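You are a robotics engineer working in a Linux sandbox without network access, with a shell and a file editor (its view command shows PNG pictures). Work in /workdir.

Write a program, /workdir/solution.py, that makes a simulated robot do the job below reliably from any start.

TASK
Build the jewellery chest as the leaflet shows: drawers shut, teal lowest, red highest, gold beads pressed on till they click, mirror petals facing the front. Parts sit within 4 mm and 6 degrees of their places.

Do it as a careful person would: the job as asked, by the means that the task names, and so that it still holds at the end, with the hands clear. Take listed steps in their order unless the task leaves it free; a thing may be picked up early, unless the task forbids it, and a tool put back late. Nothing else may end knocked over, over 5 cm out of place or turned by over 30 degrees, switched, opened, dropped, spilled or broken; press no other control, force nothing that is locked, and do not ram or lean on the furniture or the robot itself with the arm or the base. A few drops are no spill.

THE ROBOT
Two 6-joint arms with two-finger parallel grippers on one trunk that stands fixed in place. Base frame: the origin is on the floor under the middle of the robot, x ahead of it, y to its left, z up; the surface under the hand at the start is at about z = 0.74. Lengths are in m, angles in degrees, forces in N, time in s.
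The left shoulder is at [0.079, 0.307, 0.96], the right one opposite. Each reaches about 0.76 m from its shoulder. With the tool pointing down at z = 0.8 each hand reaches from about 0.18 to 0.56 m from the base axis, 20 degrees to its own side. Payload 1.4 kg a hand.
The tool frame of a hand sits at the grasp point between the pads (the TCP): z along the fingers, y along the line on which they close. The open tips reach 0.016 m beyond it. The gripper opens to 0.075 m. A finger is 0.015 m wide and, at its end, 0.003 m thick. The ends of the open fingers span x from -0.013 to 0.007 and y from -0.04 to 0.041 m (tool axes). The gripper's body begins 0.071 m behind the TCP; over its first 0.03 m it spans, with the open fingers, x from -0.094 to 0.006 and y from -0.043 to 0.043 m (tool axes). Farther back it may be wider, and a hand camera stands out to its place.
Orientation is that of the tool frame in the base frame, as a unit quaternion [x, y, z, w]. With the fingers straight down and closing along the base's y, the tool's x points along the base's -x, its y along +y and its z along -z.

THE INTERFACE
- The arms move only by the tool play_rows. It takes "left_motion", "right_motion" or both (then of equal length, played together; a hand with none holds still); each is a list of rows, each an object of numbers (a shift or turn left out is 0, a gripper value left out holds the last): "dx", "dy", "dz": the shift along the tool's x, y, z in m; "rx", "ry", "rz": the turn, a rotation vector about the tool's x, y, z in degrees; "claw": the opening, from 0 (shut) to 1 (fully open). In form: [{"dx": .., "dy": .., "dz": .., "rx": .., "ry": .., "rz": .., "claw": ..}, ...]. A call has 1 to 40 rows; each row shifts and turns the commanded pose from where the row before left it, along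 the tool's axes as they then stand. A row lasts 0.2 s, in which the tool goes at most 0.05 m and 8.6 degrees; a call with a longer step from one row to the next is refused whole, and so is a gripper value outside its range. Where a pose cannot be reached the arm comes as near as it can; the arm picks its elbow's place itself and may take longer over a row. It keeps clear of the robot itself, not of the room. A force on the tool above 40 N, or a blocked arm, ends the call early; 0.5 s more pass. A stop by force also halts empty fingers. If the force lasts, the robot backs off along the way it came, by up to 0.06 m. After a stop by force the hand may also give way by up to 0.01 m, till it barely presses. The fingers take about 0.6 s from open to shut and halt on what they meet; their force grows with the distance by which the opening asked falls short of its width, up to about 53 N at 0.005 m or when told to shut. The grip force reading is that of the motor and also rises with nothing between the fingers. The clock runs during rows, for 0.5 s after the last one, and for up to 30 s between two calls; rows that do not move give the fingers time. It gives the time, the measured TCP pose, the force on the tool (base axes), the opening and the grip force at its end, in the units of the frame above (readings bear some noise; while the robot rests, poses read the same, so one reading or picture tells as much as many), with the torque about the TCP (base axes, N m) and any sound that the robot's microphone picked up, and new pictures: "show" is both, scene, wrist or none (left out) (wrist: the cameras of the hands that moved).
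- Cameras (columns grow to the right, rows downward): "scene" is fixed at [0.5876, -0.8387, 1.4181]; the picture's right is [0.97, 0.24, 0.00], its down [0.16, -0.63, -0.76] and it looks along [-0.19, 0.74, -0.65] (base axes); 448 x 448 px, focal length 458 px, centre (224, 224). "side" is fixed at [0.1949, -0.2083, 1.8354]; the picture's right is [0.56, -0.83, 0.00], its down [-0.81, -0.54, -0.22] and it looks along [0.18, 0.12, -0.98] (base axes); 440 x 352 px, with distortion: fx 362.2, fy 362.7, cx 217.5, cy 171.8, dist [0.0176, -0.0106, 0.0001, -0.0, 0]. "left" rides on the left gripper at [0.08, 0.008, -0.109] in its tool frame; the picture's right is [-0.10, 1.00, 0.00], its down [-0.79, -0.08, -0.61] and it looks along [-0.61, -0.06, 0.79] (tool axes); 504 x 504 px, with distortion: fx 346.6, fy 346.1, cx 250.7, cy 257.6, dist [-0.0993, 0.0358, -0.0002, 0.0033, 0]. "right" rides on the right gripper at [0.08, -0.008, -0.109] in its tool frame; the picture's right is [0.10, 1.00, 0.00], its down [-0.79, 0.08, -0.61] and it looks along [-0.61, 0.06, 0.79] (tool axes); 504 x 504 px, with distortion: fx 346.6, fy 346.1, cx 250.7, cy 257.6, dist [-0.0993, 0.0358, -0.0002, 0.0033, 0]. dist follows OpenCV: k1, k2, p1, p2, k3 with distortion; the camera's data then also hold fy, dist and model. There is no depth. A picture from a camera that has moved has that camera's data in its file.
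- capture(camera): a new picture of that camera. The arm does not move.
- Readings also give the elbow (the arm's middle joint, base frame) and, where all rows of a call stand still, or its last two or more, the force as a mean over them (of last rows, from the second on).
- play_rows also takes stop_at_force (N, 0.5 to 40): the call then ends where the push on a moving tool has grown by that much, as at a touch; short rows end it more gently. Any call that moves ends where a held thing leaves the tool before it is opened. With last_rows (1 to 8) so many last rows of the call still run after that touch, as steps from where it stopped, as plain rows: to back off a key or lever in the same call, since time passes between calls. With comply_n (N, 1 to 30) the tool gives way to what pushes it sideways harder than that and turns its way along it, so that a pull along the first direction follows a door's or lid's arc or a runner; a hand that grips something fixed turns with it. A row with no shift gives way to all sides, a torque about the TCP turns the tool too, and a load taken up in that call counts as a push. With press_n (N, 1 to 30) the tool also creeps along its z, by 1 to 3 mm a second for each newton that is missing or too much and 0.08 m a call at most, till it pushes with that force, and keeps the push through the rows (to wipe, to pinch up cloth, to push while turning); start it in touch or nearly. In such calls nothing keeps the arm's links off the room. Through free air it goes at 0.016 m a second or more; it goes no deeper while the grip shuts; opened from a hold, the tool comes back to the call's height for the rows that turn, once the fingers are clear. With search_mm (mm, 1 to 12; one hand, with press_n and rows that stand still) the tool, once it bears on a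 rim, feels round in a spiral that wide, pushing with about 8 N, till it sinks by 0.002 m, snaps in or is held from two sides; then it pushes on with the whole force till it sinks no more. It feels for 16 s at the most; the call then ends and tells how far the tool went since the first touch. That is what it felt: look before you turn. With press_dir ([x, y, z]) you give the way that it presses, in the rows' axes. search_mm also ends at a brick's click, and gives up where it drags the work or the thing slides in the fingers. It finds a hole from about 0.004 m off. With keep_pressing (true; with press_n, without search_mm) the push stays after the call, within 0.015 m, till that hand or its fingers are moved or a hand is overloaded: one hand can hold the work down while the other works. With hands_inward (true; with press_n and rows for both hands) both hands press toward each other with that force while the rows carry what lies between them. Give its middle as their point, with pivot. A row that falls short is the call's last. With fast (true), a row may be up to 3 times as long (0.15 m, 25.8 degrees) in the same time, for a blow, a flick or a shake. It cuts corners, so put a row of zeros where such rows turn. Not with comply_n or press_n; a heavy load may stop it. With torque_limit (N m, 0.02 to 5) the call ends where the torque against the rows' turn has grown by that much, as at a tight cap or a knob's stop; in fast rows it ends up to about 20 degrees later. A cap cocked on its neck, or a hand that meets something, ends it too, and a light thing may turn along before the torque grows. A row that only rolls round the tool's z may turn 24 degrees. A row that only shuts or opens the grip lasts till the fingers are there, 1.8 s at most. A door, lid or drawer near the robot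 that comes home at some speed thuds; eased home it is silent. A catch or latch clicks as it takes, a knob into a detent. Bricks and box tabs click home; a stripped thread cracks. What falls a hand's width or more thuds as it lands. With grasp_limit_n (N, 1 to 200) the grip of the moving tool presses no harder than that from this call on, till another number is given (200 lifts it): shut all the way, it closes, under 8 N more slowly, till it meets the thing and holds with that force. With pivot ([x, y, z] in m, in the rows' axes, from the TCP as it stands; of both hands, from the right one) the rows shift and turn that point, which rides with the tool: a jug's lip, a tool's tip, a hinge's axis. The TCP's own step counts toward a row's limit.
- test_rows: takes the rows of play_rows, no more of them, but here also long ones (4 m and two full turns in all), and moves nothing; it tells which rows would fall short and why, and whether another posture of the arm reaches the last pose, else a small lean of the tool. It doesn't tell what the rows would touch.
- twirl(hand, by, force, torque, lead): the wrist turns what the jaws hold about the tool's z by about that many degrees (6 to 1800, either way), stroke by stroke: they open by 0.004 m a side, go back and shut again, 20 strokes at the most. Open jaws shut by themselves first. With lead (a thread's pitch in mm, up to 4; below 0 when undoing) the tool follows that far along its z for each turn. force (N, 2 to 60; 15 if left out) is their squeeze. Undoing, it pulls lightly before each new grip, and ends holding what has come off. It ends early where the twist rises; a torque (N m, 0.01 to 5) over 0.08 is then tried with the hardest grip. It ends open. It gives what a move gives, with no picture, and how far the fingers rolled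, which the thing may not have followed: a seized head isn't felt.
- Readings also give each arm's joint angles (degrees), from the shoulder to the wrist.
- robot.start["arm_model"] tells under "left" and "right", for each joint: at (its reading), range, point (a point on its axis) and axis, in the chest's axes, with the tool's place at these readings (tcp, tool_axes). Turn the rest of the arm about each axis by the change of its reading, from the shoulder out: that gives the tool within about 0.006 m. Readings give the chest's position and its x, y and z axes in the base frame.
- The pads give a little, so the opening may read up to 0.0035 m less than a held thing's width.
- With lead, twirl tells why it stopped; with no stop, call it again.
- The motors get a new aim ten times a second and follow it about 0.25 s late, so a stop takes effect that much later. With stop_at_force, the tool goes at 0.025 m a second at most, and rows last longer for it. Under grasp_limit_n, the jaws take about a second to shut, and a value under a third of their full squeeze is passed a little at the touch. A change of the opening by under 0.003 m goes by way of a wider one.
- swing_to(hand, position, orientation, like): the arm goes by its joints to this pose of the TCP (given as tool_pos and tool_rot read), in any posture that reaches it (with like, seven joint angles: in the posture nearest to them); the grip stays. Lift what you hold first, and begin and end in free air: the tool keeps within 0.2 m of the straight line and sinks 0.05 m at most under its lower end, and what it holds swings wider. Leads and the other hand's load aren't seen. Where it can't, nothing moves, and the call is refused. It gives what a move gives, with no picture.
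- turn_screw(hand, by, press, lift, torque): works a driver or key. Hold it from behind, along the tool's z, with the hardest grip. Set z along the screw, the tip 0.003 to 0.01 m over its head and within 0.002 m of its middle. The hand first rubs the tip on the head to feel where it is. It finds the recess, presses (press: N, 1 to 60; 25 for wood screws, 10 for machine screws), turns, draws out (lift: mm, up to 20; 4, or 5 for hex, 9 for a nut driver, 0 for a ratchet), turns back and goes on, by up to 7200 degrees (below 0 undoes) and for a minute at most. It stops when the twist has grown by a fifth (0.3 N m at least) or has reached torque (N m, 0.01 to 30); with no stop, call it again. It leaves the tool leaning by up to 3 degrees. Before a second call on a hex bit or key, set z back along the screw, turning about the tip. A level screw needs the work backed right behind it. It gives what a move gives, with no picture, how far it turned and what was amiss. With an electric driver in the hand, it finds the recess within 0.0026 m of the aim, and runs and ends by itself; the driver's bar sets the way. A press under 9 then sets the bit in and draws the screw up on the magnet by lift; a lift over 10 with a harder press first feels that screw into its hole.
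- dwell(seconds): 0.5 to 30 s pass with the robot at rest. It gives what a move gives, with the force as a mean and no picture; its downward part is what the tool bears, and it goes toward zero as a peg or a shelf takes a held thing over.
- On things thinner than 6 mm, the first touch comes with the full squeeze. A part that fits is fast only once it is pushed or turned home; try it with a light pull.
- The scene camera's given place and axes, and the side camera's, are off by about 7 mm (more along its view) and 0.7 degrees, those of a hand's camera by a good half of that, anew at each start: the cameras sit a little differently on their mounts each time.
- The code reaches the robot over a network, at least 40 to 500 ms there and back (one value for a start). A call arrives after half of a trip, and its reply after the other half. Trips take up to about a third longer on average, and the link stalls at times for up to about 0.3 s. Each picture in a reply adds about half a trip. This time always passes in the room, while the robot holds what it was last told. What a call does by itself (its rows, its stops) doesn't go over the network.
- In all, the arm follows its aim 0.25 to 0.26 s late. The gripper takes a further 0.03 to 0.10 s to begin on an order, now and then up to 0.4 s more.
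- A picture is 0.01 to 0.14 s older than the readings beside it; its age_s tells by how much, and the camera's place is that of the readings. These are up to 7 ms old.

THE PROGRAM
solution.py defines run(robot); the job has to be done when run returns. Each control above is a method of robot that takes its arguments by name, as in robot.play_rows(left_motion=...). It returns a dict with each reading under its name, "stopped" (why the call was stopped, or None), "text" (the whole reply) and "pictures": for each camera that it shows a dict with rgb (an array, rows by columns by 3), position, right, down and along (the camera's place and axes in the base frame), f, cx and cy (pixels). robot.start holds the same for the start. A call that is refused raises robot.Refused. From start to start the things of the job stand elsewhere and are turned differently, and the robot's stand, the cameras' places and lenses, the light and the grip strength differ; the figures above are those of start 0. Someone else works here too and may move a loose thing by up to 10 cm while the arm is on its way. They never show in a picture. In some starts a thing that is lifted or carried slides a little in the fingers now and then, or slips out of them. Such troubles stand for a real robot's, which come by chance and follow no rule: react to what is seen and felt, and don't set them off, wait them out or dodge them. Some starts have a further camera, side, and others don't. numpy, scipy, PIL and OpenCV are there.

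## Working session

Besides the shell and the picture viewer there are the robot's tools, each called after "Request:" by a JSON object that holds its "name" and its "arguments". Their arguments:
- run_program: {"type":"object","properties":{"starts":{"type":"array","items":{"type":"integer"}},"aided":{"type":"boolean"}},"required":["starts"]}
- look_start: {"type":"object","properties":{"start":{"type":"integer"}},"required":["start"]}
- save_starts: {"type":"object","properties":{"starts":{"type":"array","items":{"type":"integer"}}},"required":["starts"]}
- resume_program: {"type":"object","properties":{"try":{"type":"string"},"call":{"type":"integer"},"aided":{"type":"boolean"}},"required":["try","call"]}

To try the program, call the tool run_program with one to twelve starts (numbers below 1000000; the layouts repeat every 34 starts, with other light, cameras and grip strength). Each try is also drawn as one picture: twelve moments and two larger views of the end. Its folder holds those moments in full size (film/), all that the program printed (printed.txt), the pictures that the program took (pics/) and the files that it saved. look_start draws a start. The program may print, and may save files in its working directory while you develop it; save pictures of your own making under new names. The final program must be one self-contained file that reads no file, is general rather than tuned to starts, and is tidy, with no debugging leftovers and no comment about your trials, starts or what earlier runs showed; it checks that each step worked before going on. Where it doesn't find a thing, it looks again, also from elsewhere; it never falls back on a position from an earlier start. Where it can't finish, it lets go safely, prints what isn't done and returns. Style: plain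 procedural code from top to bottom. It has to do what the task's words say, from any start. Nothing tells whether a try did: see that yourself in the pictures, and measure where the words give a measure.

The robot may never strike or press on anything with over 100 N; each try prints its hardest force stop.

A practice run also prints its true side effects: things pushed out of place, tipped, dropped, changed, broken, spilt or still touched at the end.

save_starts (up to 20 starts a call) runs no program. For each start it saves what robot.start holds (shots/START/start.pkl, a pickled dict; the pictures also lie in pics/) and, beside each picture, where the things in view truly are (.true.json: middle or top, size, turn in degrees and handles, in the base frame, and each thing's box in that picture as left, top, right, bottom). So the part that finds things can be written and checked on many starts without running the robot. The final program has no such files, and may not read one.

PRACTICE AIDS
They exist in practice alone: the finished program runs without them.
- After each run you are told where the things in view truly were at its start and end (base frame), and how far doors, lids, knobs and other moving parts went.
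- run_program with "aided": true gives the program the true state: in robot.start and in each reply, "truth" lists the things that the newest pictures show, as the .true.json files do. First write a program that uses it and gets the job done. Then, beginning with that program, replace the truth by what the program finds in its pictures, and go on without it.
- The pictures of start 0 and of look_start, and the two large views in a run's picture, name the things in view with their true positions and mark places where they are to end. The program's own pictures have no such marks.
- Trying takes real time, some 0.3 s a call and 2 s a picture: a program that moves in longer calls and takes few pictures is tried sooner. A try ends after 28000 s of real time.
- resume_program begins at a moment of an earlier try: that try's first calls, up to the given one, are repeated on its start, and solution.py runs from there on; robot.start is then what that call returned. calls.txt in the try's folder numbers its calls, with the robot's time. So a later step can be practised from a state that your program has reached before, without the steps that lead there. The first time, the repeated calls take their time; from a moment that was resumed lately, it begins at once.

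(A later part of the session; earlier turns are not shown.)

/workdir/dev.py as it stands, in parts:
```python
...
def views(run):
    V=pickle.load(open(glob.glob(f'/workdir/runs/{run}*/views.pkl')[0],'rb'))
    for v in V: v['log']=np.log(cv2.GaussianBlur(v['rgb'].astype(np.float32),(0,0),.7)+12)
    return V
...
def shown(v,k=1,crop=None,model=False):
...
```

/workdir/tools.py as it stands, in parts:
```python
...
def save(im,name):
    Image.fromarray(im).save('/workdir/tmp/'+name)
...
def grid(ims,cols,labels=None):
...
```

```bash
cd /workdir && sed -n 12,80p dev.py; grep -n "top" runs/036_start114/log.txt | head; grep -n "top" runs/036_start119/log.txt | head
```

```text
    for a in range(int(np.ceil(nu[0]/tick))*tick,int(nu[1]),tick):
        c=int(round((a-nu[0])/res)); cv2.putText(im,str(a),(c-8,12),0,.35,(255,0,0))
        for b in range(int(np.ceil(nv[0]/tick))*tick,int(nv[1]),tick):
            r=int(round((nv[1]-b)/res)); cv2.drawMarker(im,(c,r),(255,0,0),cv2.MARKER_CROSS,4)
    for b in range(int(np.ceil(nv[0]/tick))*tick,int(nv[1]),tick): cv2.putText(im,str(b),(0,int(round((nv[1]-b)/res))+4),0,.35,(255,0,0))
    return im
def views(run):
    V=pickle.load(open(glob.glob(f'/workdir/runs/{run}*/views.pkl')[0],'rb'))
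    for v in V: v['log']=np.log(cv2.GaussianBlur(v['rgb'].astype(np.float32),(0,0),.7)+12)
    return V
def overlay(view,bodies,screens=(),k=2,crop=None,colour=(255,0,0),gamma=.7):
    im=up((255*(view['rgb']/255.)**gamma).astype(np.uint8),k)
    for i,(sh,T) in enumerate(bodies):
        px=edge_evidence(view,sh,T,T[:3,3],list(screens)+list(bodies[:i])+list(bodies[i+1:]),np.zeros(1))[3]
        for p in (px+.5)*k-.5: cv2.circle(im,(int(p[0]*8),int(p[1]*8)),6,colour,-1,cv2.LINE_AA,3)
    return im if crop is None else im[crop[1]*k:crop[3]*k,crop[0]*k:crop[2]*k]

def revive(v):
    "world and view of a saved look"
    st=pickle.loads(pickle.dumps(v['state'])); w=dict(st); w['parts']={n:dict(p,shape=SHAPES[p['kind']]) for n,p in st['parts'].items()}
    v=dict(v); a=w['arms'][v['camera']]; v['hand']=hand_bodies(tool_at(a),a['gap'])[:3]; add_tones(w,v,v['ground']); return w,v
def shown(v,k=1,crop=None,model=False):
    "saved view with its fits drawn"
    w,v=revive(v); im=up((255*(v['rgb']/255.)**.7).astype(np.uint8),k)
    F=[(v['pose'],[(p['kind'],pose_of(w,n)) for n,p in w['parts'].items() if p['known']])] if model else v.get('fits',[])
    for (T,bodies),col in zip(F,[(255,0,0),(0,255,0),(0,80,255),(255,255,0)]*3):
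        u=dict(v,pose=T); B=[(SHAPES[n],P) for n,P in bodies]
        for i,(sh,P) in enumerate(B):
            px=edge_evidence(u,sh,P,P[:3,3],B[:i]+B[i+1:]+v['hand'],np.zeros(1))[3]
            for p in (px+.5)*k-.5: cv2.circle(im,(int(p[0]*8),int(p[1]*8)),5,col,-1,cv2.LINE_AA,3)
    return im if crop is None else im[int(crop[1]*k):int(crop[3]*k),int(crop[0]*k):int(crop[2]*k)]
9:32 > find top
11: 37 fit 6 top [-12.4 5.2 -0.6 0.9 -0.3 0.4] 0.49
178:335 ===== top
179:335 plan top 3.1s [('left', 18, 1, 28, 0.0, -0.0, -1.0, 18), ('right', -37, 0, 6, 1.0, -0.3, 0.0, 11)]
180:335 > pick top
183: 347 fit 27 top [-1.5 -1.6 0.2 -0.1 -0.3 -0.1] 0.54
184: 347 > grip top 40.00
187:353 > hand_over top
189: 364 fit 28 top [0.5 1.9 1.1 -0.1 0.2 -0.1] 0.34
192: 370 fit 29 top [0.6 1.5 1.1 1.1 0.6 -0.2] 0.57
9:35 > find top
11: 41 fit 6 top [0.9 1.6 0 0 -0.4 -4.5] 0.52
183:370 ===== top
184:370 plan top 2.0s [('left', 18, -30, 28, 0.0, -0.0, -1.0, 18), ('right', -37, 1, 6, 1.0, -0.3, 0.0, 11)]
185:370 > pick top
188: 382 fit 29 top [-1.8 -2.3 -0.1 0.8 -1 -0.3] 0.56
189: 382 > grip top 40.00
192:389 > hand_over top
194: 404 fit 30 top [0.7 0.5 2 0.3 0.2 0.2] 0.48
197: 412 fit 31 top [-2 1.9 1.6 -2 -0.3 -0.7] 0.52
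```

```bash
cd /workdir && cat > tmp/v1.py <<'EOF'
exec(open('/workdir/dev.py').read())
A=views('036_start114'); B=views('036_start119')
save('a.png',grid([shown(A[6]),shown(A[27]),shown(A[28]),shown(B[6]),shown(B[29]),shown(B[30])],3))
EOF
sed -n 1,40p tools.py; python tmp/v1.py
```

```text
import pickle, json, numpy as np, cv2
from PIL import Image
def load(s):
    return pickle.load(open(f'/workdir/shots/{s}/start.pkl','rb'))
def truth(s):
    T={}
    import glob
    out=[]
    for f in sorted(glob.glob(f'/workdir/shots/{s}/pics/*.true.json')):
        for t in json.load(open(f))['things']:
            if not any(o['name']==t['name'] and o['centre']==t['centre'] for o in out): out.append(t)
    return out
def up(im,k,interp=cv2.INTER_CUBIC):
    return cv2.resize(im,None,fx=k,fy=k,interpolation=interp)
def save(im,name):
    Image.fromarray(im).save('/workdir/tmp/'+name)
def logpics(run,name='log.pkl'):
    st,log=pickle.load(open(f'/workdir/runs/{run}/{name}','rb'))
    return st,log
def grid(ims,cols,labels=None):
    ims=[np.ascontiguousarray(i) for i in ims]
    h=max(i.shape[0] for i in ims); w=max(i.shape[1] for i in ims)
    out=np.zeros((h*((len(ims)+cols-1)//cols),w*cols,3),np.uint8)
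    for k,i in enumerate(ims):
        i=i.copy()
        if labels is not None: cv2.putText(i,str(labels[k]),(5,20),0,0.6,(255,0,0),2)
        out[k//cols*h:k//cols*h+i.shape[0],k%cols*w:k%cols*w+i.shape[1]]=i
    return out
def origin(s):
    T={t['name']:np.array(t['centre'])*1000 for t in truth(s)}
    for n,o in (('grey project board',(-48,0)),('marble chest plinth',(0,0)),('chest back panel',(27,251)),('purple chest drawer',(30,-165)),('teal chest drawer',(-100,-165))):
        if n in T: return np.r_[T[n][:2]-o,748.]Traceback (most recent call last):
  File "/workdir/tmp/v1.py", line 3, in <module>
    save('a.png',grid([shown(A[6]),shown(A[27]),shown(A[28]),shown(B[6]),shown(B[29]),shown(B[30])],3))
    ~~~~^^^^^^^^^^^^^^^^^^^^^^^^^^^^^^^^^^^^^^^^^^^^^^^^^^^^^^^^^^^^^^^^^^^^^^^^^^^^^^^^^^^^^^^^^^^^^^^
  File "/workdir/tools.py", line 16, in save
    Image.fromarray(im).save('/workdir/tmp/'+name)
    ~~~~~~~~~~~~~~~^^^^
    arr = obj.__array_interface__
          ^^^^^^^^^^^^^^^^^^^^^^^
AttributeError: 'str' object has no attribute '__array_interface__'
```

```bash
cd /workdir && cat > tmp/v1.py <<'EOF'
exec(open('/workdir/dev.py').read())
A=views('036_start114'); B=views('036_start119')
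save(grid([shown(A[6]),shown(A[27]),shown(A[28]),shown(B[6]),shown(B[29]),shown(B[30])],3),'a.png')
EOF
python tmp/v1.py
```

```text
(no output)
```

View /workdir/tmp/a.png

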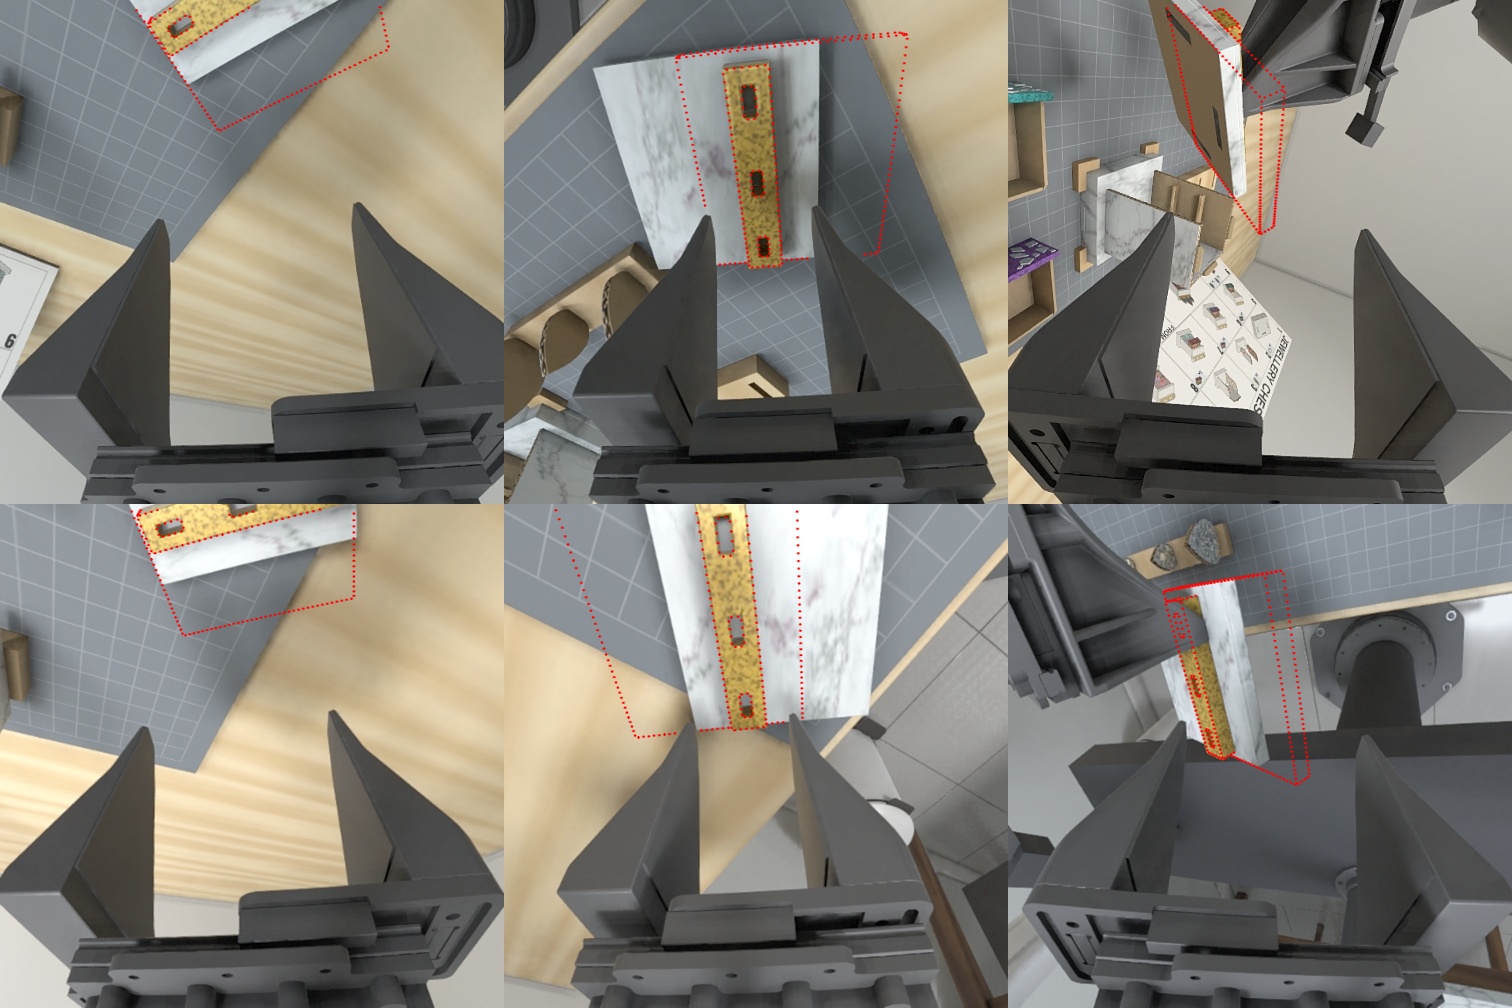

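```bash
cd /workdir && W=150 ./lg 036_start129 "===== purple" 150 | grep -v 'fit .. plinth' | head -130
```

```text
727 ===== purple drawer
727 plan purple drawer 1.6s [('right', 13, -38, 33, 0.8, 0.0, -0.6, 3)]
727 > pick purple drawer
 737 look#48 r  [-0.4 0.4 -0.3 0.1 -0.1 0.1]
 737 fit 48 purple [0.6 0.4 -0.3 -0.1 2.1 0.7] 0.86
  743 claw right 0.00 -> 1.80
745 > put purple drawer T[-36.5 0 58 0 0 0]
 766 > take_aim purple drawer T[-36.5 0 58 0 0 0]
  766 look#49 r  [-1.1 0.8 -0.5 0 0 0.2]
  774 look#50 l  [1.2 0.8 1.3 0.2 0.1 0.2]
  774 fit 49 50 purple [-14.2 -0.3 -0.5 0.1 -1.3 0.6] 0.80
 782 > peck purple drawer T[-36.5 0 58 0 0 0] arr
  784 stroke r [14.9 -0.2 0.7 0.2 -0.1 -0.3]  tip [15.1 -0.4 0.9]
  784 pecked [-51.3 0.1 1.4 0.2 -0.1 -0.3]
 784 > drive purple drawer T[-36.5 0 58 0 0 0]
  784 shove 16.31
  785   push [5.9 0.4 0 0 0 0.1] lead [3.2 1.8 1 0.3 -0.4 0.2] F [-1.8, -0.7, -0.2]
  785   push [9.2 -0.2 -0.7 0 0.1 0.4] lead [5.8 2.1 1.6 0.3 -0.5 -0.1] F [-2.8, -0.3, 2.0]
  786   push [9.9 0.2 -0.5 -0.1 0.1 0.6] lead [8.3 1.7 1.6 0.3 -0.6 -0.5] F [-5.4, -0.7, 3.2]
  787   push [11.2 0.6 0.4 -0.4 0.7 0.7] lead [11.2 1.1 0.8 0.7 -1.3 -0.8] F [-8.6, -1.1, 5.7]
  788   push [11.7 0.7 0.7 -0.4 0.6 0.7] lead [13.5 0.6 0.3 0.8 -1.4 -1.1] F [-9.9, -1.3, 8.9]
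  788 > rub right [1 0 0] 0
  790 shove 4.80
  792   push [0 0.5 1 -0.4 0.6 0.5] lead [5.8 -0.7 -2.8 0 0 -0.1] F [-6.9, 0.2, 5.1]
  792   push [0.7 0.4 0.9 -0.4 0.7 0.7] lead [8.6 -0.9 -3.2 0.2 -0.4 -0.6] F [-11.8, -1.6, 7.7]
  793   push [0.7 0.3 1 -0.4 0.7 0.7] lead [9.2 -1 -3.7 0.3 -0.7 -0.9] F [-10.5, -1.1, 8.1]
  793 > rub right [1 0 0] 0
  796 shove 4.52
  796   push [0.4 0.1 0.9 -0.1 0.6 0.2] lead [5.4 -0.3 -2.7 -0.2 0 0.1] F [-5.2, -0.6, 4.6]
  797   push [1.1 -0.2 1.4 -0.2 0.9 0.4] lead [8.6 -0.1 -3.7 -0.1 -0.5 -0.1] F [-9.4, -1.2, 6.5]
  798   push [1.5 -0.2 1.5 -0.3 0.9 0.5] lead [10.3 -0.1 -4.4 0.1 -0.9 -0.4] F [-10.9, -1.6, 9.3]
  798 > rub right [1 0 0] 0
  804 claw right 23.80 -> 23.70
806 > seat purple drawer T[-36.5 0 58 0 0 0]
 816 look#51 r  [-0.5 -0.7 -0.2 0 0 0]
 816 fit 51 purple [-2.8 -0.1 -9.2 -0.2 -10.6 -0.5] 0.80
 816 inspect 42.91 [-42.9 -0.1 -9.2 -0.2 -10.6 -0.5]
 816 > press purple drawer
  833 look#52 r  [-0.9 0.2 0.1 -0.1 0 0.1]
  837 shove 28.11
  838   push [3.6 1.2 2.9 -0.8 1 0.4] lead [4.5 3.6 2.5 2.1 -1.4 -0.5] F [-2.6, -0.7, 1.3]
  838   push [5.2 1.3 6.1 -0.7 1.1 0.5] lead [7.2 2.9 0.5 2.3 -1.9 -0.7] F [-2.8, -3.8, 1.5]
  839   push [6.3 1 6.4 -0.8 1.1 0.4] lead [9.2 2.5 -0.1 2.6 -2.4 -0.8] F [-5.7, 0.1, 1.8]
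  840   push [7.7 0.8 5.7 -1.4 1.4 1.2] lead [12.6 2.1 1.3 3.6 -3.1 -1.8] F [-7.1, 0.7, 3.4]
  841   push [8.6 0.5 5.5 -0.8 1 0.6] lead [14.4 1.9 1.6 3.5 -3.3 -1.7] F [-6.7, 0.3, 1.7]
  842   push [9.6 0.4 5.4 -0.6 0.9 0.6] lead [14.3 1.7 1.2 3.6 -3.6 -2] F [-7.1, 0.1, 2.5]
  842   push [10.6 0.5 5.8 -0.2 0.4 0.1] lead [14.3 1.4 0.5 3.4 -3.4 -1.7] F [-7.6, -1.6, 3.0]
  843   push [10.9 0.5 5.9 -0.1 0.3 0.2] lead [15.2 1.1 0.3 3.4 -3.5 -1.8] F [-8.4, -1.6, 2.4]
  843 shove 41.30
  845   push [-1.5 -0.3 -0.5 -2.1 2 1] lead [8.9 2.9 -1.3 2.6 -1.8 -1] F [-5.6, 0.1, 0.8]
  846   push [-1.5 -0.2 -1.2 -1.7 1.8 1] lead [10.9 2.8 -0.3 3 -2.4 -1.4] F [-5.9, 1.4, 1.9]
  847   push [-1.1 0.1 -1 -1.1 1.4 0.7] lead [12 2.4 0 3.1 -2.8 -1.5] F [-7.1, 3.3, 1.4]
  847 > rub right [1 0 0] 0
  849 shove 41.96
  851   push [-0.6 0.4 0.4 -2.3 1.9 1] lead [8 2.2 -2.2 2.7 -1.8 -1] F [-5.2, -0.2, 0.2]
  852   push [-0.4 0.1 -0.3 -2 1.9 0.8] lead [10.7 2.2 -1.5 3.4 -2.5 -1.2] F [-6.6, -0.2, 2.7]
  853   push [0 0.2 -1.7 -1.3 1.4 0.8] lead [12 1.9 0.2 3.4 -2.8 -1.6] F [-7.4, 1.6, 1.0]
  853 > rub right [1 0 0] 0
  855 shove 41.61
  856   push [-0.9 -0.1 0.2 -1.8 1.5 0.9] lead [8.4 2.8 -2 2.3 -1.3 -0.9] F [-4.7, -0.7, 0.7]
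  857   push [-0.9 -0.3 -0.7 -1.8 1.8 1] lead [11 2.8 -1.1 3 -2.3 -1.3] F [-5.0, -0.5, 2.1]
  858   push [-0.5 -0.3 -1.8 -1.3 1.6 0.7] lead [12.1 2.8 0.5 3.2 -2.8 -1.4] F [-7.1, -1.2, 2.2]
  858 > rub right [1 0 0] 0
 881 look#53 r  [-1.1 0.5 0.1 -0.1 -0.1 0.2]
 881 fit 53 purple [-2.1 -0.4 -7.2 0.2 -9.6 -0.1] 0.85
 881 inspect 41.17 [-41.2 -0.4 -7.2 0.2 -9.6 -0.1]
 881 > press purple drawer
  898 look#54 r  [-1.2 0.1 0.1 0 0 0.1]
  901 shove 22.18
  902   push [2.7 1 3.8 -0.6 0.9 0.3] lead [5.5 3.7 1.7 1.9 -1.3 -0.3] F [-3.5, -1.2, -0.5]
  903   push [4.9 1 6.8 -1.1 1.1 0.6] lead [7.2 3.2 -0.7 2.6 -1.9 -0.8] F [-3.8, 3.6, 0.0]
  904   push [5.4 0.7 5.6 -1.1 1.2 1.1] lead [10.4 3 0.1 3 -2.4 -1.5] F [-5.8, 1.2, 2.2]
  905   push [7.1 0.3 6.6 -1.1 1 1] lead [12.5 2.9 -0.6 3.4 -2.7 -1.8] F [-7.1, 0.0, 3.6]
  906   push [8.8 0.2 6.8 -1.2 1.2 1] lead [14.5 2.7 -0.8 3.9 -3.3 -2.2] F [-9.6, 3.0, 3.5]
  906   push [9.8 0.3 7.7 -0.8 0.5 0.8] lead [15.4 2.4 -2.3 4 -3.1 -2.4] F [-8.6, -1.6, 2.8]
  907   push [11.5 0.1 7.8 -0.9 0.5 0.5] lead [15.2 2.1 -3.3 4.1 -3.1 -2.3] F [-9.1, -2.8, 6.3]
  908   push [12.2 0.1 8 -0.9 0.5 0.5] lead [16.3 1.8 -4 4.1 -3.1 -2.3] F [-11.0, -0.8, 5.6]
  908 shove 36.89
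  910   push [-1.1 -0.4 -0.2 -2.2 1.4 0.9] lead [8.6 3 -1.5 2.7 -1.3 -0.9] F [-7.3, -0.9, 3.1]
  911   push [-1.1 -0.3 -0.4 -2 1.5 1] lead [11 2.9 -1.1 3.3 -2 -1.4] F [-6.0, 0.0, 3.1]
  911   push [-0.5 -0.1 0.5 -1.5 1.2 0.7] lead [11.9 2.7 -1.8 3.6 -2.3 -1.5] F [-7.6, -1.5, 3.2]
  911 > rub right [1 0 0] 0
  914 shove 36.21
  915   push [-0.8 -0.1 0.4 -1.9 1.4 0.9] lead [8.3 2.7 -2.1 2.4 -1.3 -0.9] F [-4.1, 2.3, 2.2]
  916   push [-0.4 -0.2 0.1 -1.9 1.5 1] lead [10.6 2.7 -1.9 3.1 -2 -1.3] F [-7.5, 0.1, 2.2]
  917   push [-0.1 -0.1 0.4 -1.5 1.2 0.7] lead [12.2 2.6 -2.1 3.5 -2.3 -1.5] F [-8.8, 0.2, 4.3]
  917 > rub right [1 0 0] 0
  919 shove 34.84
  920   push [-0.5 -0.2 0.4 -1.8 1.2 0.9] lead [8.1 2.8 -2.1 2.3 -1.1 -0.9] F [-6.2, -0.7, 1.8]
  921   push [0 -0.4 0.5 -2 1.3 1] lead [10.6 3 -2.1 3.2 -1.7 -1.4] F [-6.5, 0.5, 2.6]
  922   push [0.8 -0.5 1.1 -1.8 1.3 0.9] lead [11.8 3.1 -2.9 3.8 -2.3 -1.6] F [-8.4, 0.1, 3.9]
  923   push [1.1 -0.3 1.1 -1.3 0.8 0.7] lead [12.3 3.1 -3.3 4 -2.3 -1.7] F [-7.1, 0.7, 3.0]
  923 > rub right [1 0 0] 0
 943 look#55 r  [0.1 0.9 0.5 0 0.2 0.2]
 943 fit 55 purple [2.5 0 -1.4 0.5 -2.3 -1.3] 0.89
 943 inspect 28.24 [-28.2 0 -1.4 0.5 -2.3 -1.3]
 943 > press purple drawer
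  961 look#56 l  [-1.8 -1.3 -0.5 0.1 0 0]
  963 shove 36.06
  964   push [4.6 0.2 0.4 0.1 0 0.1] lead [2.7 -3 -1.1 -0.5 0 -0.3] F [-1.1, 0.8, 0.1]
  964   push [9 -0.2 1.1 0.1 0.1 0.1] lead [3 -2.6 -2 -0.5 -0.1 -0.3] F [-1.3, 0.9, -0.2]
  965   push [13.2 0.5 0.5 0.1 0.1 -0.1] lead [3.1 -3.1 -1.8 -0.5 -0.2 -0.2] F [-0.4, 1.2, 1.0]
  966   push [18.2 0.5 -1 0.1 0.1 0.1] lead [2.4 -3.2 -0.6 -0.6 -0.2 -0.4] F [-0.9, 1.0, 0.6]
  967   push [22.4 0.2 -0.1 0.1 0.1 0.1] lead [3.2 -3.1 -1.1 -0.6 -0.3 -0.4] F [-1.3, 1.1, -0.5]
  968   push [27.6 -0.4 0 -0.6 -0.4 0.1] lead [2.3 -2.5 -1.2 0 0.1 -0.5] F [-1.7, 0.7, 0.3]
  968   push [32.3 0.2 0.4 -0.1 -0.1 -0.2] lead [2.7 -2.8 -1.6 -0.2 0 -0.2] F [-0.7, 1.3, 0.4]
  969   push [34.3 -0.5 1.1 0.3 -0.2 -0.5] lead [5.5 -2.1 -2.5 -0.6 0.1 0.2] F [-2.4, 3.0, 1.1]
  970   push [36.2 -1.2 1.2 0.7 -0.2 -0.5] lead [9 -1.1 -3.1 -1.1 0.2 0.4] F [-4.7, 1.4, 3.4]
973 < seat False cpu 24.6
973 > find purple drawer
 986 look#57 r  [-0.7 -0.5 0.1 0 -0.1 -0.1]
 986 fit 57 purple [1.6 0.4 0.4 0 1.4 0.1] 0.79
986 plan purple drawer 1.1s [('left', -18, 8, 21, 0.3, -0.8, -0.5, 6)]
986 > pick purple drawer
 1004 look#58 l  [1 -0.2 0.2 0 0.2 0]
 1004 fit 58 purple [0.2 -0.5 0.1 -0.3 -1.1 -0.4] 1.00
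  1014 claw left 0.00 -> 4.50
1017 > put purple drawer T[-36.5 0 58 0 0 0]
 1020 > take_aim purple drawer T[-36.5 0 58 0 0 0]
  1020 look#59 l  [-1.5 -1.2 0.6 0 0.1 -0.1]
  1031 look#60 r  [-0.5 -0.5 0.1 0 0.1 0]
  1031 fit 59 60 purple [0 0.3 -0.2 0 -0.1 0.2] 0.78
 1038 > peck purple drawer T[-36.5 0 58 0 0 0] arr
  1040 stroke l [13.3 0.1 0.1 0 -0.2 0]  tip [13.3 0.1 0.4]
  1040 pecked [-53.1 0.1 0.8 0 -0.2 0]
 1040 > drive purple drawer T[-36.5 0 58 0 0 0]
  1040 shove 18.14
  1040   push [4.3 -0.2 0.6 0 0.1 0.1] lead [1.8 -0.4 -3.5 0.4 0.1 -0.4] F [-0.5, 0.6, 0.0]
  1041   push [8.5 0.1 0.7 0.1 0.1 0.1] lead [1.8 -0.5 -3.9 0.3 0 -0.5] F [-0.6, -0.5, 0.4]
  1042   push [12.4 0.6 -0.5 0 -0.1 -0.3] lead [2.1 -1 -3 0.3 0.2 -0.1] F [-0.8, 0.6, 1.1]
```

```bash
cd /workdir && for d in runs/03[3-6]*; do echo "$(basename $d): $(grep -E 'fit [0-9]+ [0-9]+ ' $d/log.txt | awk '{n=0; for(i=1;i<=NF;i++) if($i ~ /^\[/){n=i;break}; x=substr($n,2); printf "%s(%.0f %.0f %.0f) ", substr($(n-1),1,3), x, $(n+1), $(n+2)}')"; done
cat > tmp/v1.py <<'EOF'
exec(open('/workdir/dev.py').read())
A=views('036_start129')
save(grid([shown(A[48]),shown(A[49]),shown(A[50],model=True),shown(A[51]),shown(A[52],model=True),shown(A[53])],3),'a.png')
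EOF
python tmp/v1.py
```

```text
033_start69: 
033_start70: 
033_start72: 
033_start75: 
034_start69: sid(0 -1 1) sid(-1 -1 0) 
034_start70: sid(-2 0 1) sid(2 0 0) bac(-1 6 6) bac(-1 -7 -5) top(0 -0 -0) tea(2 -0 -0) pur(1 -1 -2) red(1 0 -0) bea(-1 -0 -0) bea(-3 0 1) bea(1 0 -0) bea(-2 0 1) bea(-1 -1 -1) sho(-2 0 2) sho(1 0 -1) tal(2 -1 2) 
034_start72: sid(-2 0 1) sid(1 1 0) bac(2 -0 0) top(-1 1 0) tea(1 1 0) pur(2 0 0) red(1 1 -0) bea(-2 0 0) bea(-3 -1 -1) bea(-2 0 1) bea(-0 0 0) bea(-1 -0 -1) sho(1 -0 1) 
034_start75: sid(-2 0 1) sid(-0 1 -1) bac(0 3 1) top(-0 0 -0) top(-0 -0 0) top(0 1 -0) 
035_start103: sid(-2 -1 2) sid(0 0 -1) bac(0 2 -0) top(1 2 -2) tea(2 0 -2) pur(-3 -0 -0) pur(-6 0 0) 
035_start109: sid(-1 0 2) sid(3 0 -0) bac(3 -0 -4) top(-1 0 -0) tea(-7 0 -0) pur(0 0 1) red(3 0 1) bea(-1 0 -1) bea(-3 -0 -0) bea(-2 -0 -0) sho(1 -1 0) sho(-3 1 1) tal(1 -2 1) 
035_start40: sid(-1 1 1) sid(-1 -0 -0) sid(0 -1 -0) bac(0 -2 1) top(1 1 -0) pur(-4 0 -1) red(2 0 1) bea(0 0 -1) bea(-1 0 -0) bea(-3 -0 -1) sho(2 -2 2) sho(-3 0 3) tal(1 -1 2) 
035_start44: sid(-1 -0 1) sid(3 0 1) bac(-0 -0 -0) top(-0 2 0) tea(0 0 -1) pur(1 0 -1) red(1 0 -0) bea(0 -0 -0) bea(-2 -1 -0) bea(-0 0 1) sho(1 2 0) sho(1 0 -0) tal(2 -1 2) 
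036_start106: sid(-1 1 1) sid(-0 1 -0) bac(1 1 -0) top(-1 0 0) tea(3 0 -1) pur(1 -0 0) red(2 0 0) bea(-2 -0 -0) bea(-1 1 1) bea(-2 0 0) sho(-2 0 2) sho(0 -0 0) tal(3 3 -2) 
036_start114: sid(-2 -0 0) sid(-0 0 -0) bac(-1 -2 0) 
036_start119: sid(0 -0 2) sid(-0 -1 -2) bac(-2 -1 0) 
036_start129: sid(3 0 -4) sid(-7 0 -1) bac(0 1 1) top(-0 1 -1) tea(-7 0 1) pur(-14 -0 -0) pur(0 0 -0) red(1 0 -0) bea(-0 -0 -1) bea(-2 0 1) bea(0 0 0) sho(-1 0 2) sho(1 3 3) tal(2 -6 0) 
```

View /workdir/tmp/a.png

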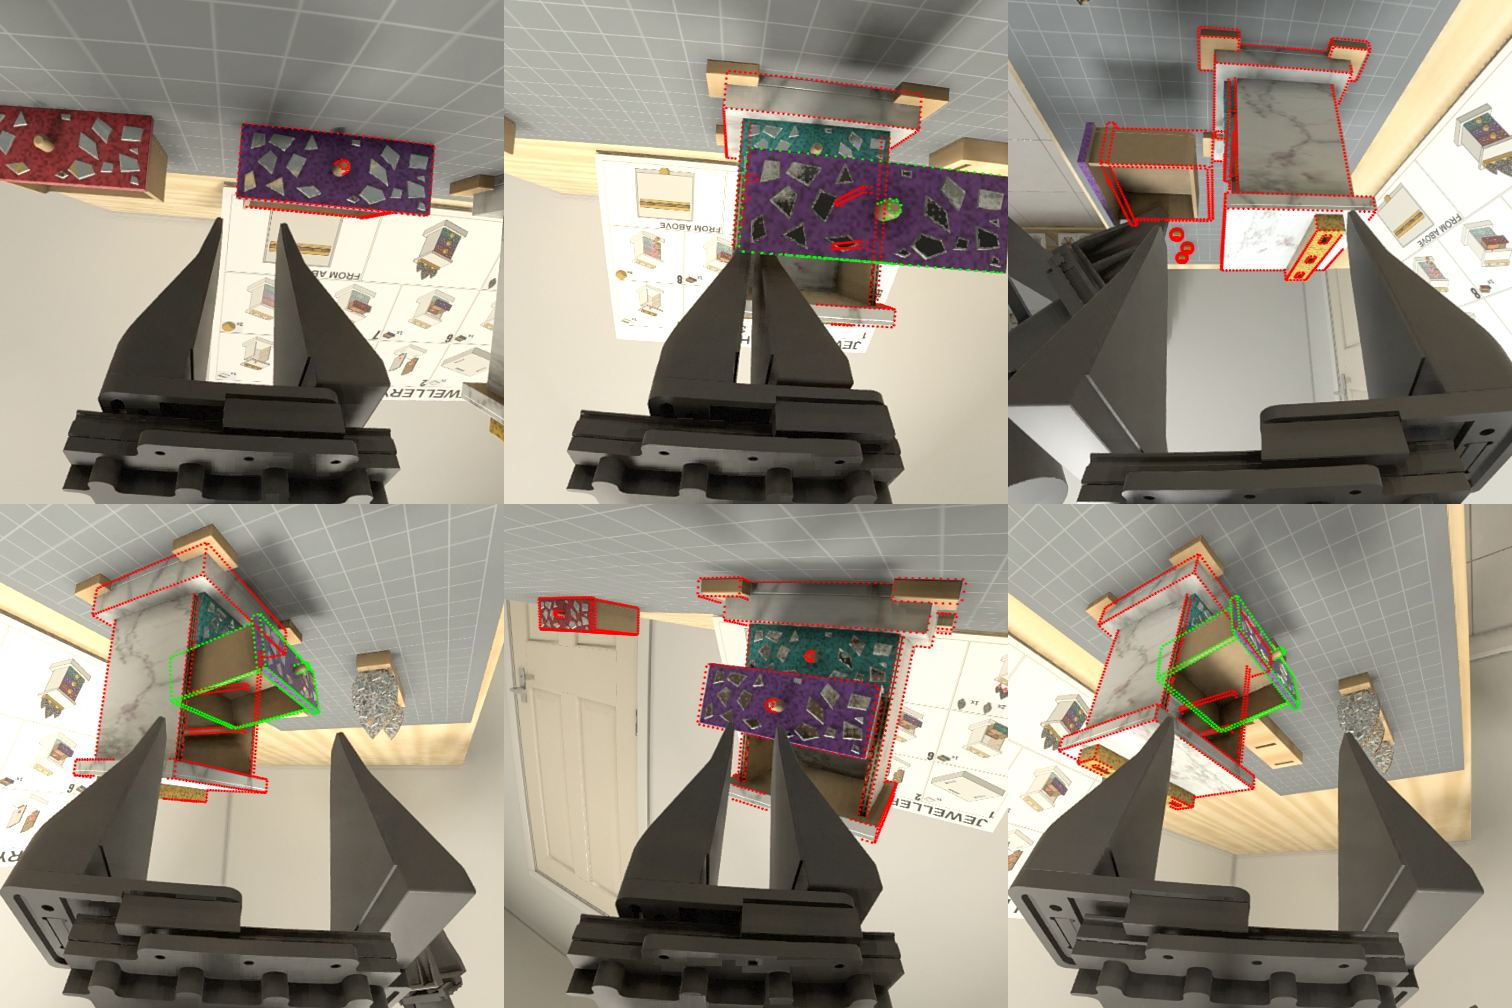

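```bash
cd /workdir && for r in 036_start129 035_start103 035_start40; do awk '/===== purple/{on=1} /> put/{if(on) exit} on' runs/$r/log.txt | cut -c1-120; done;  awk '/===== teal/{on=1} /> put/{if(on) exit} on' runs/035_start109/log.txt | cut -c1-120;  awk '/===== teal/{on=1} /> put/{if(on) exit} on' runs/036_start129/log.txt | cut -c1-120
```

```text
727 ===== purple drawer
727 plan purple drawer 1.6s [('right', 13, -38, 33, 0.8, 0.0, -0.6, 3)]
727 > pick purple drawer
 737 stroke r [0.2 0.9 1 -0.3 -0.4 0.1] 
 737 look#48 r  [-0.4 0.4 -0.3 0.1 -0.1 0.1]
 737 fit 48 purple [0.6 0.4 -0.3 -0.1 2.1 0.7] 0.86
 737 > grip purple drawer 25.00
  740 stroke r [0.5 -2.3 0.9 -0.4 -0.4 -0.4] 
  742 stroke r [-0.5 0.6 -0.6 0.4 0 0.3] 
  743 claw right 0.00 -> 1.80
740 ===== purple drawer
740 plan purple drawer 1.2s [('right', 13, -38, 33, 0.8, 0.0, -0.6, 3)]
740 > pick purple drawer
 750 stroke r [-1.1 3 -1.9 0.7 0.6 -0.6] 
 752 stroke r [0.8 0.4 -0.4 -0.1 0 0.1] 
 752 look#50 r  [-1.5 1.1 -0.8 0 -0.2 -0.1]
 752 fit 50 purple [0.8 0.3 0.1 -0.1 1.1 0.6] 0.89
 752 > grip purple drawer 25.00
  754 stroke r [0.1 -0.4 0.6 -0.1 -0.2 0] 
  756 claw right 0.00 -> 1.80
658 ===== purple drawer
658 plan purple drawer 1.2s [('right', 13, -38, 33, 0.8, 0.0, -0.6, 3)]
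658 > pick purple drawer
 667 stroke r [-1.6 -1.4 1.3 -0.1 -0.2 -0.4] 
 667 look#47 r  [-0.5 0.1 -0.6 -0.1 -0.1 -0.2]
 667 fit 47 purple [0.5 0 0.2 0 1 0.9] 0.76
 667 > grip purple drawer 25.00
  670 stroke r [-0.7 -0.5 0.1 -0.2 0.1 0.2] 
  671 claw right 0.00 -> 2.20
395 ===== teal drawer
395 plan teal drawer 2.0s [('left', 13, 38, 33, 0.8, 0.0, -0.6, 3)]
395 > pick teal drawer
 417 stroke l [0.6 -4 4.3 -1.1 -0.3 0.1] 
 419 stroke l [1.6 -1.9 1.4 -0.3 -0.4 0.1] 
 419 look#31 l  [-2.9 -1.6 -1.7 0.1 0.2 -0.1]
 419 fit 31 teal [1.1 -0.5 0 -0.3 0.7 -0.5] 0.75
 419 > grip teal drawer 25.00
  422 stroke l [0.3 1.3 0.2 0.1 0.2 0] 
  424 stroke l [0.1 -1.1 -1.5 0 0.1 -0.1] 
  426 stroke l [0.3 0.3 0.2 0.1 -0.3 0] 
  427 claw left 0.00 -> 1.80
535 ===== teal drawer
535 plan teal drawer 2.0s [('right', 25, -38, 36, -0.4, 0.0, -0.9, 3), ('left', 13, 38, 33, 0.8, 0.0, -0.6, 3)]
535 > pick teal drawer
 545 stroke r [-0.1 -0.3 0 0.2 0 -0.2] 
 545 look#38 r  [0 0 -0.6 -0.1 -0.1 0.1]
 545 fit 38 teal [0.3 0.2 0.1 0.1 0 -0.1] 0.70
 545 > grip teal drawer 25.00
  547 stroke r [-0.9 0.5 0.2 0 0.1 0] 
  549 claw right 0.00 -> 2.10
551 > hand_over teal drawer
 561 look#39 l  [1.3 2 1.3 -0.1 0 0]
 561 fit 39 teal [-0.1 -0.3 2.5 1.8 1.3 0.8] 0.77
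 571 stroke l [-1.3 0.2 -1.5 0 0.4 0] 
 571 look#40 l  [0 5.1 1.2 0.1 0.1 0.1]
 571 fit 40 teal [-0.1 0.2 -0.5 -0.2 0.2 -0.1] 0.81
 571 > grip teal drawer 29.00
  573 stroke l [-4.7 4.1 -3.9 0.8 0.6 -0.3] 
  575 stroke l [-1.7 1.3 -4.5 0.8 0.9 0.1] 
  577 stroke l [-1 1.1 -4.2 0.6 0.7 0.2] 
  579 stroke l [-1.4 2.1 -3.4 0.4 0.4 0] 
  581 stroke l [5.5 -6.4 11 -1.9 -1.9 0] 
  583 > let_go left 29.00
   585 claw left 29.00 -> 29.40
 587 < grip False 
587 < hand_over False 
587 plan teal drawer 1.4s [('right', 22, -39, 35, -0.3, 0.0, -0.9, 1), ('left', 13, 38, 33, 0.8, 0.0, -0.6, 3)]
587 > hand_over teal drawer
 600 look#41 l  [1.5 3.3 1.2 0 0.1 0.1]
 600 fit 41 teal [-1.2 1 0 0.1 -0.3 0.4] 0.81
 612 stroke l [0.6 0.1 -1.7 0.2 -0.3 -0.4] 
 612 look#42 l UNPLACED None
 612 fit 42 teal [2.6 0.5 0.8 0 0.1 -0.3] 0.83
 612 > grip teal drawer 29.00
  614 stroke l [0.3 -0.9 2.4 -0.2 -0.3 -0.1] 
  616 stroke l [0.4 0.1 0.3 -0.3 -0.1 -0.2] 
  618 claw left 0.00 -> 1.80
 618 > let_go right 23.90
  620 claw right 23.90 -> 24.30
```

```bash
cd /workdir && W=130 ./lg 036_start129 "===== second bead" 150 | grep -v 'fit [0-9]* plinth' | awk '/===== third/{exit} {print}' | head -90
```

```text
1296 ===== second bead
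1296 plan second bead 2.3s [('right', 2, 0, 12, -0.4, 0.0, -0.9, 18)]
1296 > pick second bead
 1308 look#76 r  [-0.4 1.6 -0.1 -0.1 0.1 0.3]
 1308 fit 76 bead [0.8 0 -0.1 0 0 0] 0.98
  1312 claw right 0.00 -> 17.00
1314 > put second bead T[-49 0 74.5 0 -90 0]
 1328 > take_aim second bead T[-49 0 74.5 0 -90 0]
  1328 look#77 r  [-1 0.5 0.4 0.1 0 0.2]
  1328 fit 77 purple [-0.6 0.1 0.2 0 -0.1 0.2] 0.91
  1334 look#78 l  [0 0.3 0.2 -0.1 0.2 0]
  1334 fit 78 purple [1 -0.5 0.2 0 0.1 -0.1] 0.87
  1334 fit 77 78 bead [-2.2 0 0.7 0 0 0] 0.76
 1340 > peck second bead T[-49 0 74.5 0 -90 0] arr
  1342 stroke r [4 -0.1 -1.6 -0.4 0.3 0.7]  tip [4 0.1 -1.7]
  1342 > rub right [1 0 0] -3
  1344 pecked [0.8 1.6 -3.7 -0.2 0.8 1]
 1344 > drive second bead T[-49 0 74.5 0 -90 0]
  1344 > steady left
   1348 claw left 0.00 -> 0.10
   1358 shove 25.00
   1359   push [-1.2 -0.9 -7 -0.1 0.1 0.2] lead [-0.2 0.5 -5.7 0.7 0.4 0] F [3.0, -1.7, 0.3]
   1359   push [-0.3 -3.7 -10.5 -0.6 -0.4 0] lead [-0.7 3.7 -9.3 1.3 0.9 0.2] F [4.9, -2.1, 1.5]
   1360   push [0.2 -2.6 -11.3 -0.7 -0.4 0] lead [-1.1 4.1 -12.1 1.6 1.1 0.2] F [0.3, 0.4, 2.0]
   1361   push [1.5 -3.4 -11.5 -1 -0.6 0] lead [-2.6 6 -16.1 2.1 1.4 0.2] F [0.1, -0.3, 2.2]
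   1362   push [0.3 -4.8 -13 -1.3 -0.5 -0.1] lead [-2.2 8.9 -18.4 2.9 1.6 0.3] F [-3.8, 2.6, 1.9]
   1363   push [1.1 -3.2 -13.8 -1.3 -0.5 -0.1] lead [-3.3 9.3 -22.6 3.4 1.8 0.2] F [-0.8, 1.2, 3.8]
   1363   push [0.8 -3.3 -14.3 -1.3 -0.5 -0.3] lead [-3.3 10.6 -26.2 3.8 1.8 0.5] F [-0.7, -0.1, 3.6]
   1364   push [1.5 -3 -14.5 -1.3 -0.8 -0.3] lead [-2.2 10.2 -26.7 3.9 1.7 0.6] F [-0.8, 0.8, 2.9]
  1364 shove 6.61
  1365   push [1.4 -1.1 -4.1 -0.8 1.2 0.6] lead [4.8 1.3 1.5 0.3 -0.7 -0.3] F [-1.9, 0.7, 0.8]
  1366   push [1.6 -1.4 -6.3 -1.3 1.6 0.7] lead [9.4 1.9 5.3 1.1 -1.6 -0.6] F [-5.6, -0.6, 2.5]
  1367   push [1.9 -1.6 -7.7 -1.3 1.7 0.7] lead [12.8 2.4 9.3 1.6 -2.3 -0.8] F [-5.1, 1.0, 1.8]
  1368   push [2.4 -1.7 -8.4 -1.5 1.8 0.9] lead [16 2.9 13.1 2.3 -3.1 -1.4] F [-7.1, 0.4, 2.6]
  1368   push [2.7 -1.7 -8.5 -1.5 1.9 1.1] lead [19.6 3.3 16.7 2.8 -4 -1.9] F [-8.7, -1.5, 2.1]
  1369   push [2.9 -1.8 -8.4 -1.4 1.9 1] lead [22.5 3.7 20.2 3.4 -4.7 -2.3] F [-8.9, -0.6, 1.8]
  1369 > rub right [1 0 0] 0
  1372 shove 3.85
  1374   push [-0.6 0.4 -1.7 -0.6 0.6 0.4] lead [6.7 -0.3 -1 0 -0.1 -0.1] F [-6.1, -1.6, 3.9]
  1374   push [-0.3 0.3 -1.8 -0.7 0.6 0.6] lead [9.3 -0.5 -0.2 0.4 -0.3 -0.5] F [-7.4, -0.6, 5.2]
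  1375   push [0.2 0.3 -1.8 -0.9 0.8 0.7] lead [12.5 -0.8 0.5 0.8 -0.8 -0.8] F [-13.4, -1.7, 8.0]
  1375 > rub right [1 0 0] 0
  1378 shove 3.45
  1379   push [-0.3 0.3 -0.2 -0.8 0.2 0.3] lead [6.4 -0.2 -2.4 0.2 0.3 0] F [-8.8, -1.3, 6.7]
  1380   push [0 0.2 -0.2 -1.1 0.4 0.4] lead [9.2 -0.4 -2.4 0.9 0 -0.2] F [-13.0, -2.5, 9.1]
  1380 > rub right [1 0 0] 0
  1388 claw right 25.00 -> 25.00
1390 > seat second bead T[-49 0 74.5 0 -90 0]
 1404 look#79 r  [-0.3 -0.4 0.7 -0.1 0.1 0]
 1404 fit 79 bead [-5.1 0.1 0.1 0 0 0] 0.53
 1412 look#80 l  [-0.3 0.6 0.3 0.1 0 0]
 1412 fit 80 bead [5.5 0.2 -0.2 0 0 0] 0.39
 1412 inspect None [0 0 0 0 0 0]
1412 < seat False cpu 10.3
1412 > find second bead
 1428 look#81 r  [-1.2 -0.1 -0.4 0 -0.1 -0.1]
 1428 fit 81 bead [-4.2 -1.3 -0.5 0 0 0] 0.51
 1440 look#82 l  [-1 0.1 0.1 0 0 0.1]
 1440 fit 82 bead [-5.9 -5.6 0.2 0 0 0] 0.64
1440 plan second bead 12.5s [('left', -8, 0, 9, 0.9, 0.0, -0.5, 18)]
1440 > pick second bead
 1465 look#83 l  [0.1 0.1 0.1 -0.1 0.1 0]
 1465 fit 83 bead [0.9 2 -0.7 0 0 0] 0.55
1465 < pick False 
1465 > find second bead
 1479 look#84 r  [-1.1 -0.4 0.2 0 -0.1 -0.1]
 1479 fit 84 bead [-4.1 -2.4 -0.8 0 0 0] 0.72
1479 plan second bead 5.9s [('left', 8, 0, 9, -0.9, 0.0, -0.5, 18)]
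1479 > pick second bead
 1500 look#85 l  [-1.6 -1.6 0.2 -0.1 0.1 -0.2]
 1500 fit 85 bead [2.4 1.8 -0.5 0 0 0] 0.52
1500 < pick False 
1500 > find second bead
 1514 look#86 r  [-1.2 0.3 0.2 -0.1 0 0]
 1514 fit 86 bead [-0.8 1.4 0 0 0 0] 0.62
1514 plan second bead 10.1s [('right', -5, 0, 11, 0.6, 0.0, -0.8, 18)]
1514 > pick second bead
 1537 look#87 r  [-0.6 0.9 -0.6 0.1 -0.2 0.1]
 1537 fit 87 bead [0.5 0.4 0.6 0 0 0] 0.46
1537 < pick False 
```

```bash
cd /workdir && W=130 ./lg 036_start106 "===== second bead" 150 | grep -v 'fit [0-9]* plinth' | awk '/===== third/{exit} {print}' | head -60; grep '!!' runs/036_start106/log.txt | cut -c1-250
```

```text
832 ===== second bead
832 plan second bead 2.2s [('right', 1, 0, 12, -0.3, 0.0, -1.0, 18)]
832 > pick second bead
 844 look#60 r  [0.4 1.2 0.9 -0.1 0 0.2]
 844 fit 60 bead [0.7 0.1 0 0 0 0] 0.99
  848 claw right 0.00 -> 17.10
850 > put second bead T[-49 0 74.5 -35.2 -84.9 35.2]
 860 > take_aim second bead T[-49 0 74.5 -35.2 -84.9 35.2]
  860 look#61 r  [0.1 0.4 -0.5 0 -0.2 0.1]
  860 fit 61 purple [-0.7 -0.7 0.2 0 -0.1 0.1] 0.65
  864 look#62 l  [0.7 1.2 0 0.1 0 0.1]
  864 fit 62 purple [2.5 -0.4 0.9 0.1 0.1 1.4] 0.77
  864 fit 61 62 bead [-0.7 0.6 0.7 0 0 0] 0.72
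 868 > peck second bead T[-49 0 74.5 -35.2 -84.9 35.2] arr
  870 stroke r [5.4 0 0.4 -0.1 0.2 0]  tip [5.4 0 0.3]
  870 pecked [-4.1 0 0.3 -0.1 0.2 0]
 870 > drive second bead T[-49 0 74.5 -35.2 -84.9 35.2]
  870 > steady left
   874 claw left 0.00 -> 0.30
   882 shove 25.00
   883   push [-1.4 -0.2 -7.9 0.2 0.8 0.5] lead [-0.2 -0.8 -5.6 0.2 -0.1 -0.2] F [-6.8, 2.5, -0.5]
   884   push [-0.3 -1.8 -8.6 -0.3 0 0] lead [-0.8 1 -12.8 0.7 0.3 0.1] F [-2.6, 1.6, 1.0]
   885   push [1 -2.2 -8.4 -1 -0.8 -0.2] lead [-2.1 2.2 -17.3 1.4 1.1 0.3] F [5.1, -1.9, 1.6]
   886   push [0.5 -3.1 -9.3 -1.1 -0.9 -0.4] lead [-2.2 4.1 -19.7 1.9 1.6 0.6] F [0.1, 0.3, 1.7]
   887   push [0.7 -2 -10 -1.1 -0.9 -0.6] lead [-2.7 4.3 -23.4 2.4 2 0.9] F [0.0, -0.8, 2.4]
   888   push [0 -2.8 -10.8 -1.1 -0.7 -0.5] lead [-2.5 6 -26.9 2.8 2.1 1] F [-2.3, 1.5, 3.7]
   888   push [0.7 -1.9 -10.8 -1.1 -0.8 -0.6] lead [-3.2 6.3 -28.6 3.3 2.4 1.3] F [-0.1, 0.7, 2.7]
  888 shove 9.98
  889   push [0.8 -0.4 -0.6 -0.7 0.3 -0.2] lead [5.9 0.3 -2.3 0.1 0.3 0.5] F [-5.9, -0.7, 0.9]
  890   push [1.3 -0.7 -1 -1.2 0.5 -0.3] lead [9.7 0.7 -1.6 0.9 -0.1 0.7] F [-8.6, 0.2, 2.4]
  891   push [1.5 -1.2 -1.9 -1.4 0.7 -0.6] lead [13.4 1.3 -0.4 1.5 -0.5 1.1] F [-10.0, -0.3, 4.0]
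  892   push [2.5 -1.4 -2.3 -1.4 0.6 -0.7] lead [16.2 1.8 0.9 2.1 -0.7 1.4] F [-11.7, 0.7, 3.4]
  893   push [2.9 -1.7 -2.4 -1.2 0.6 -0.7] lead [16.6 2.6 2.1 2.5 -0.9 1.7] F [-11.2, 0.0, 2.7]
  893 > rub right [1 0 0] 0
  895 shove 1.72
  896   push [-0.8 -1.8 -3.8 -1.2 0.9 -0.6] lead [7.5 1.7 0.8 0.6 -0.4 0.9] F [-4.1, -0.4, 1.4]
  897   push [-0.2 -1.6 -3.8 -1.1 1 -0.5] lead [9.6 2.1 2.3 1 -0.8 1] F [-2.8, 0.5, -0.4]
  898   push [0.2 -2 -4.2 -1.3 1.1 -0.5] lead [13.2 3 4.4 1.6 -1.4 1.2] F [-7.5, -0.1, 2.0]
  899   push [0.6 -2.5 -4.4 -1.4 1 -0.7] lead [16.6 4.1 6.4 2.2 -1.7 1.6] F [-14.5, -0.9, 5.6]
  899 > rub right [1 0 0] 0
  901 shove 0.87
  902   push [-1 0.1 -0.8 -0.8 0.3 -0.7] lead [7.7 -0.3 -2.2 0.2 0.3 0.9] F [-5.6, -0.4, 2.1]
  903   push [-0.7 0.3 -0.8 -0.8 0.4 -0.4] lead [9.8 -0.6 -1.8 0.6 0.1 0.9] F [-6.0, 0.1, 2.3]
  904   push [-0.3 0 -0.9 -1 0.5 -0.4] lead [13.2 -0.6 -1.3 1 -0.2 1.1] F [-10.2, 1.1, 2.6]
  904 > rub right [1 0 0] 0
  912 claw right 25.10 -> 25.10
  914 !! None ['heard: thud, thud']
914 > seat second bead T[-49 0 74.5 -35.2 -84.9 35.2]
 929 look#63 r  [-0.2 -1.7 0.2 0.2 0.1 -0.2]
 929 fit 63 bead [0 0 0 0 0 0] 0.00
 936 look#64 l  [0.2 0.9 -0.1 0.1 0 0]
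 936 fit 64 bead [6.8 0.2 -0.7 0 0 0] 0.48
 936 inspect None [0 0 0 0 0 0]
936 < seat False cpu 8.0
936 > find second bead
 951 look#65 r  [0.5 -0.5 0.2 -0.1 0 -0.1]
 951 fit 65 bead [4.9 -5.9 0.3 0 0 0] 0.72
951 plan second bead 1.9s None
951 plan second bead 1.8s None
951 plan second bead 1.7s None
  804 !! None ['heard: snap']
  805 !! None ['heard: pop']
  819 !! None ['heard: snap']
  914 !! None ['heard: thud, thud']
  1022 !! None ['heard: snap']
 1069 !! stopped in row 17 (right hand): the held thing left the tool; the commanded pose is now the measured one ['heard: thud', 'stopped in row 17 (right hand): the held thing left the tool; the commanded pose is now the measured one']
```

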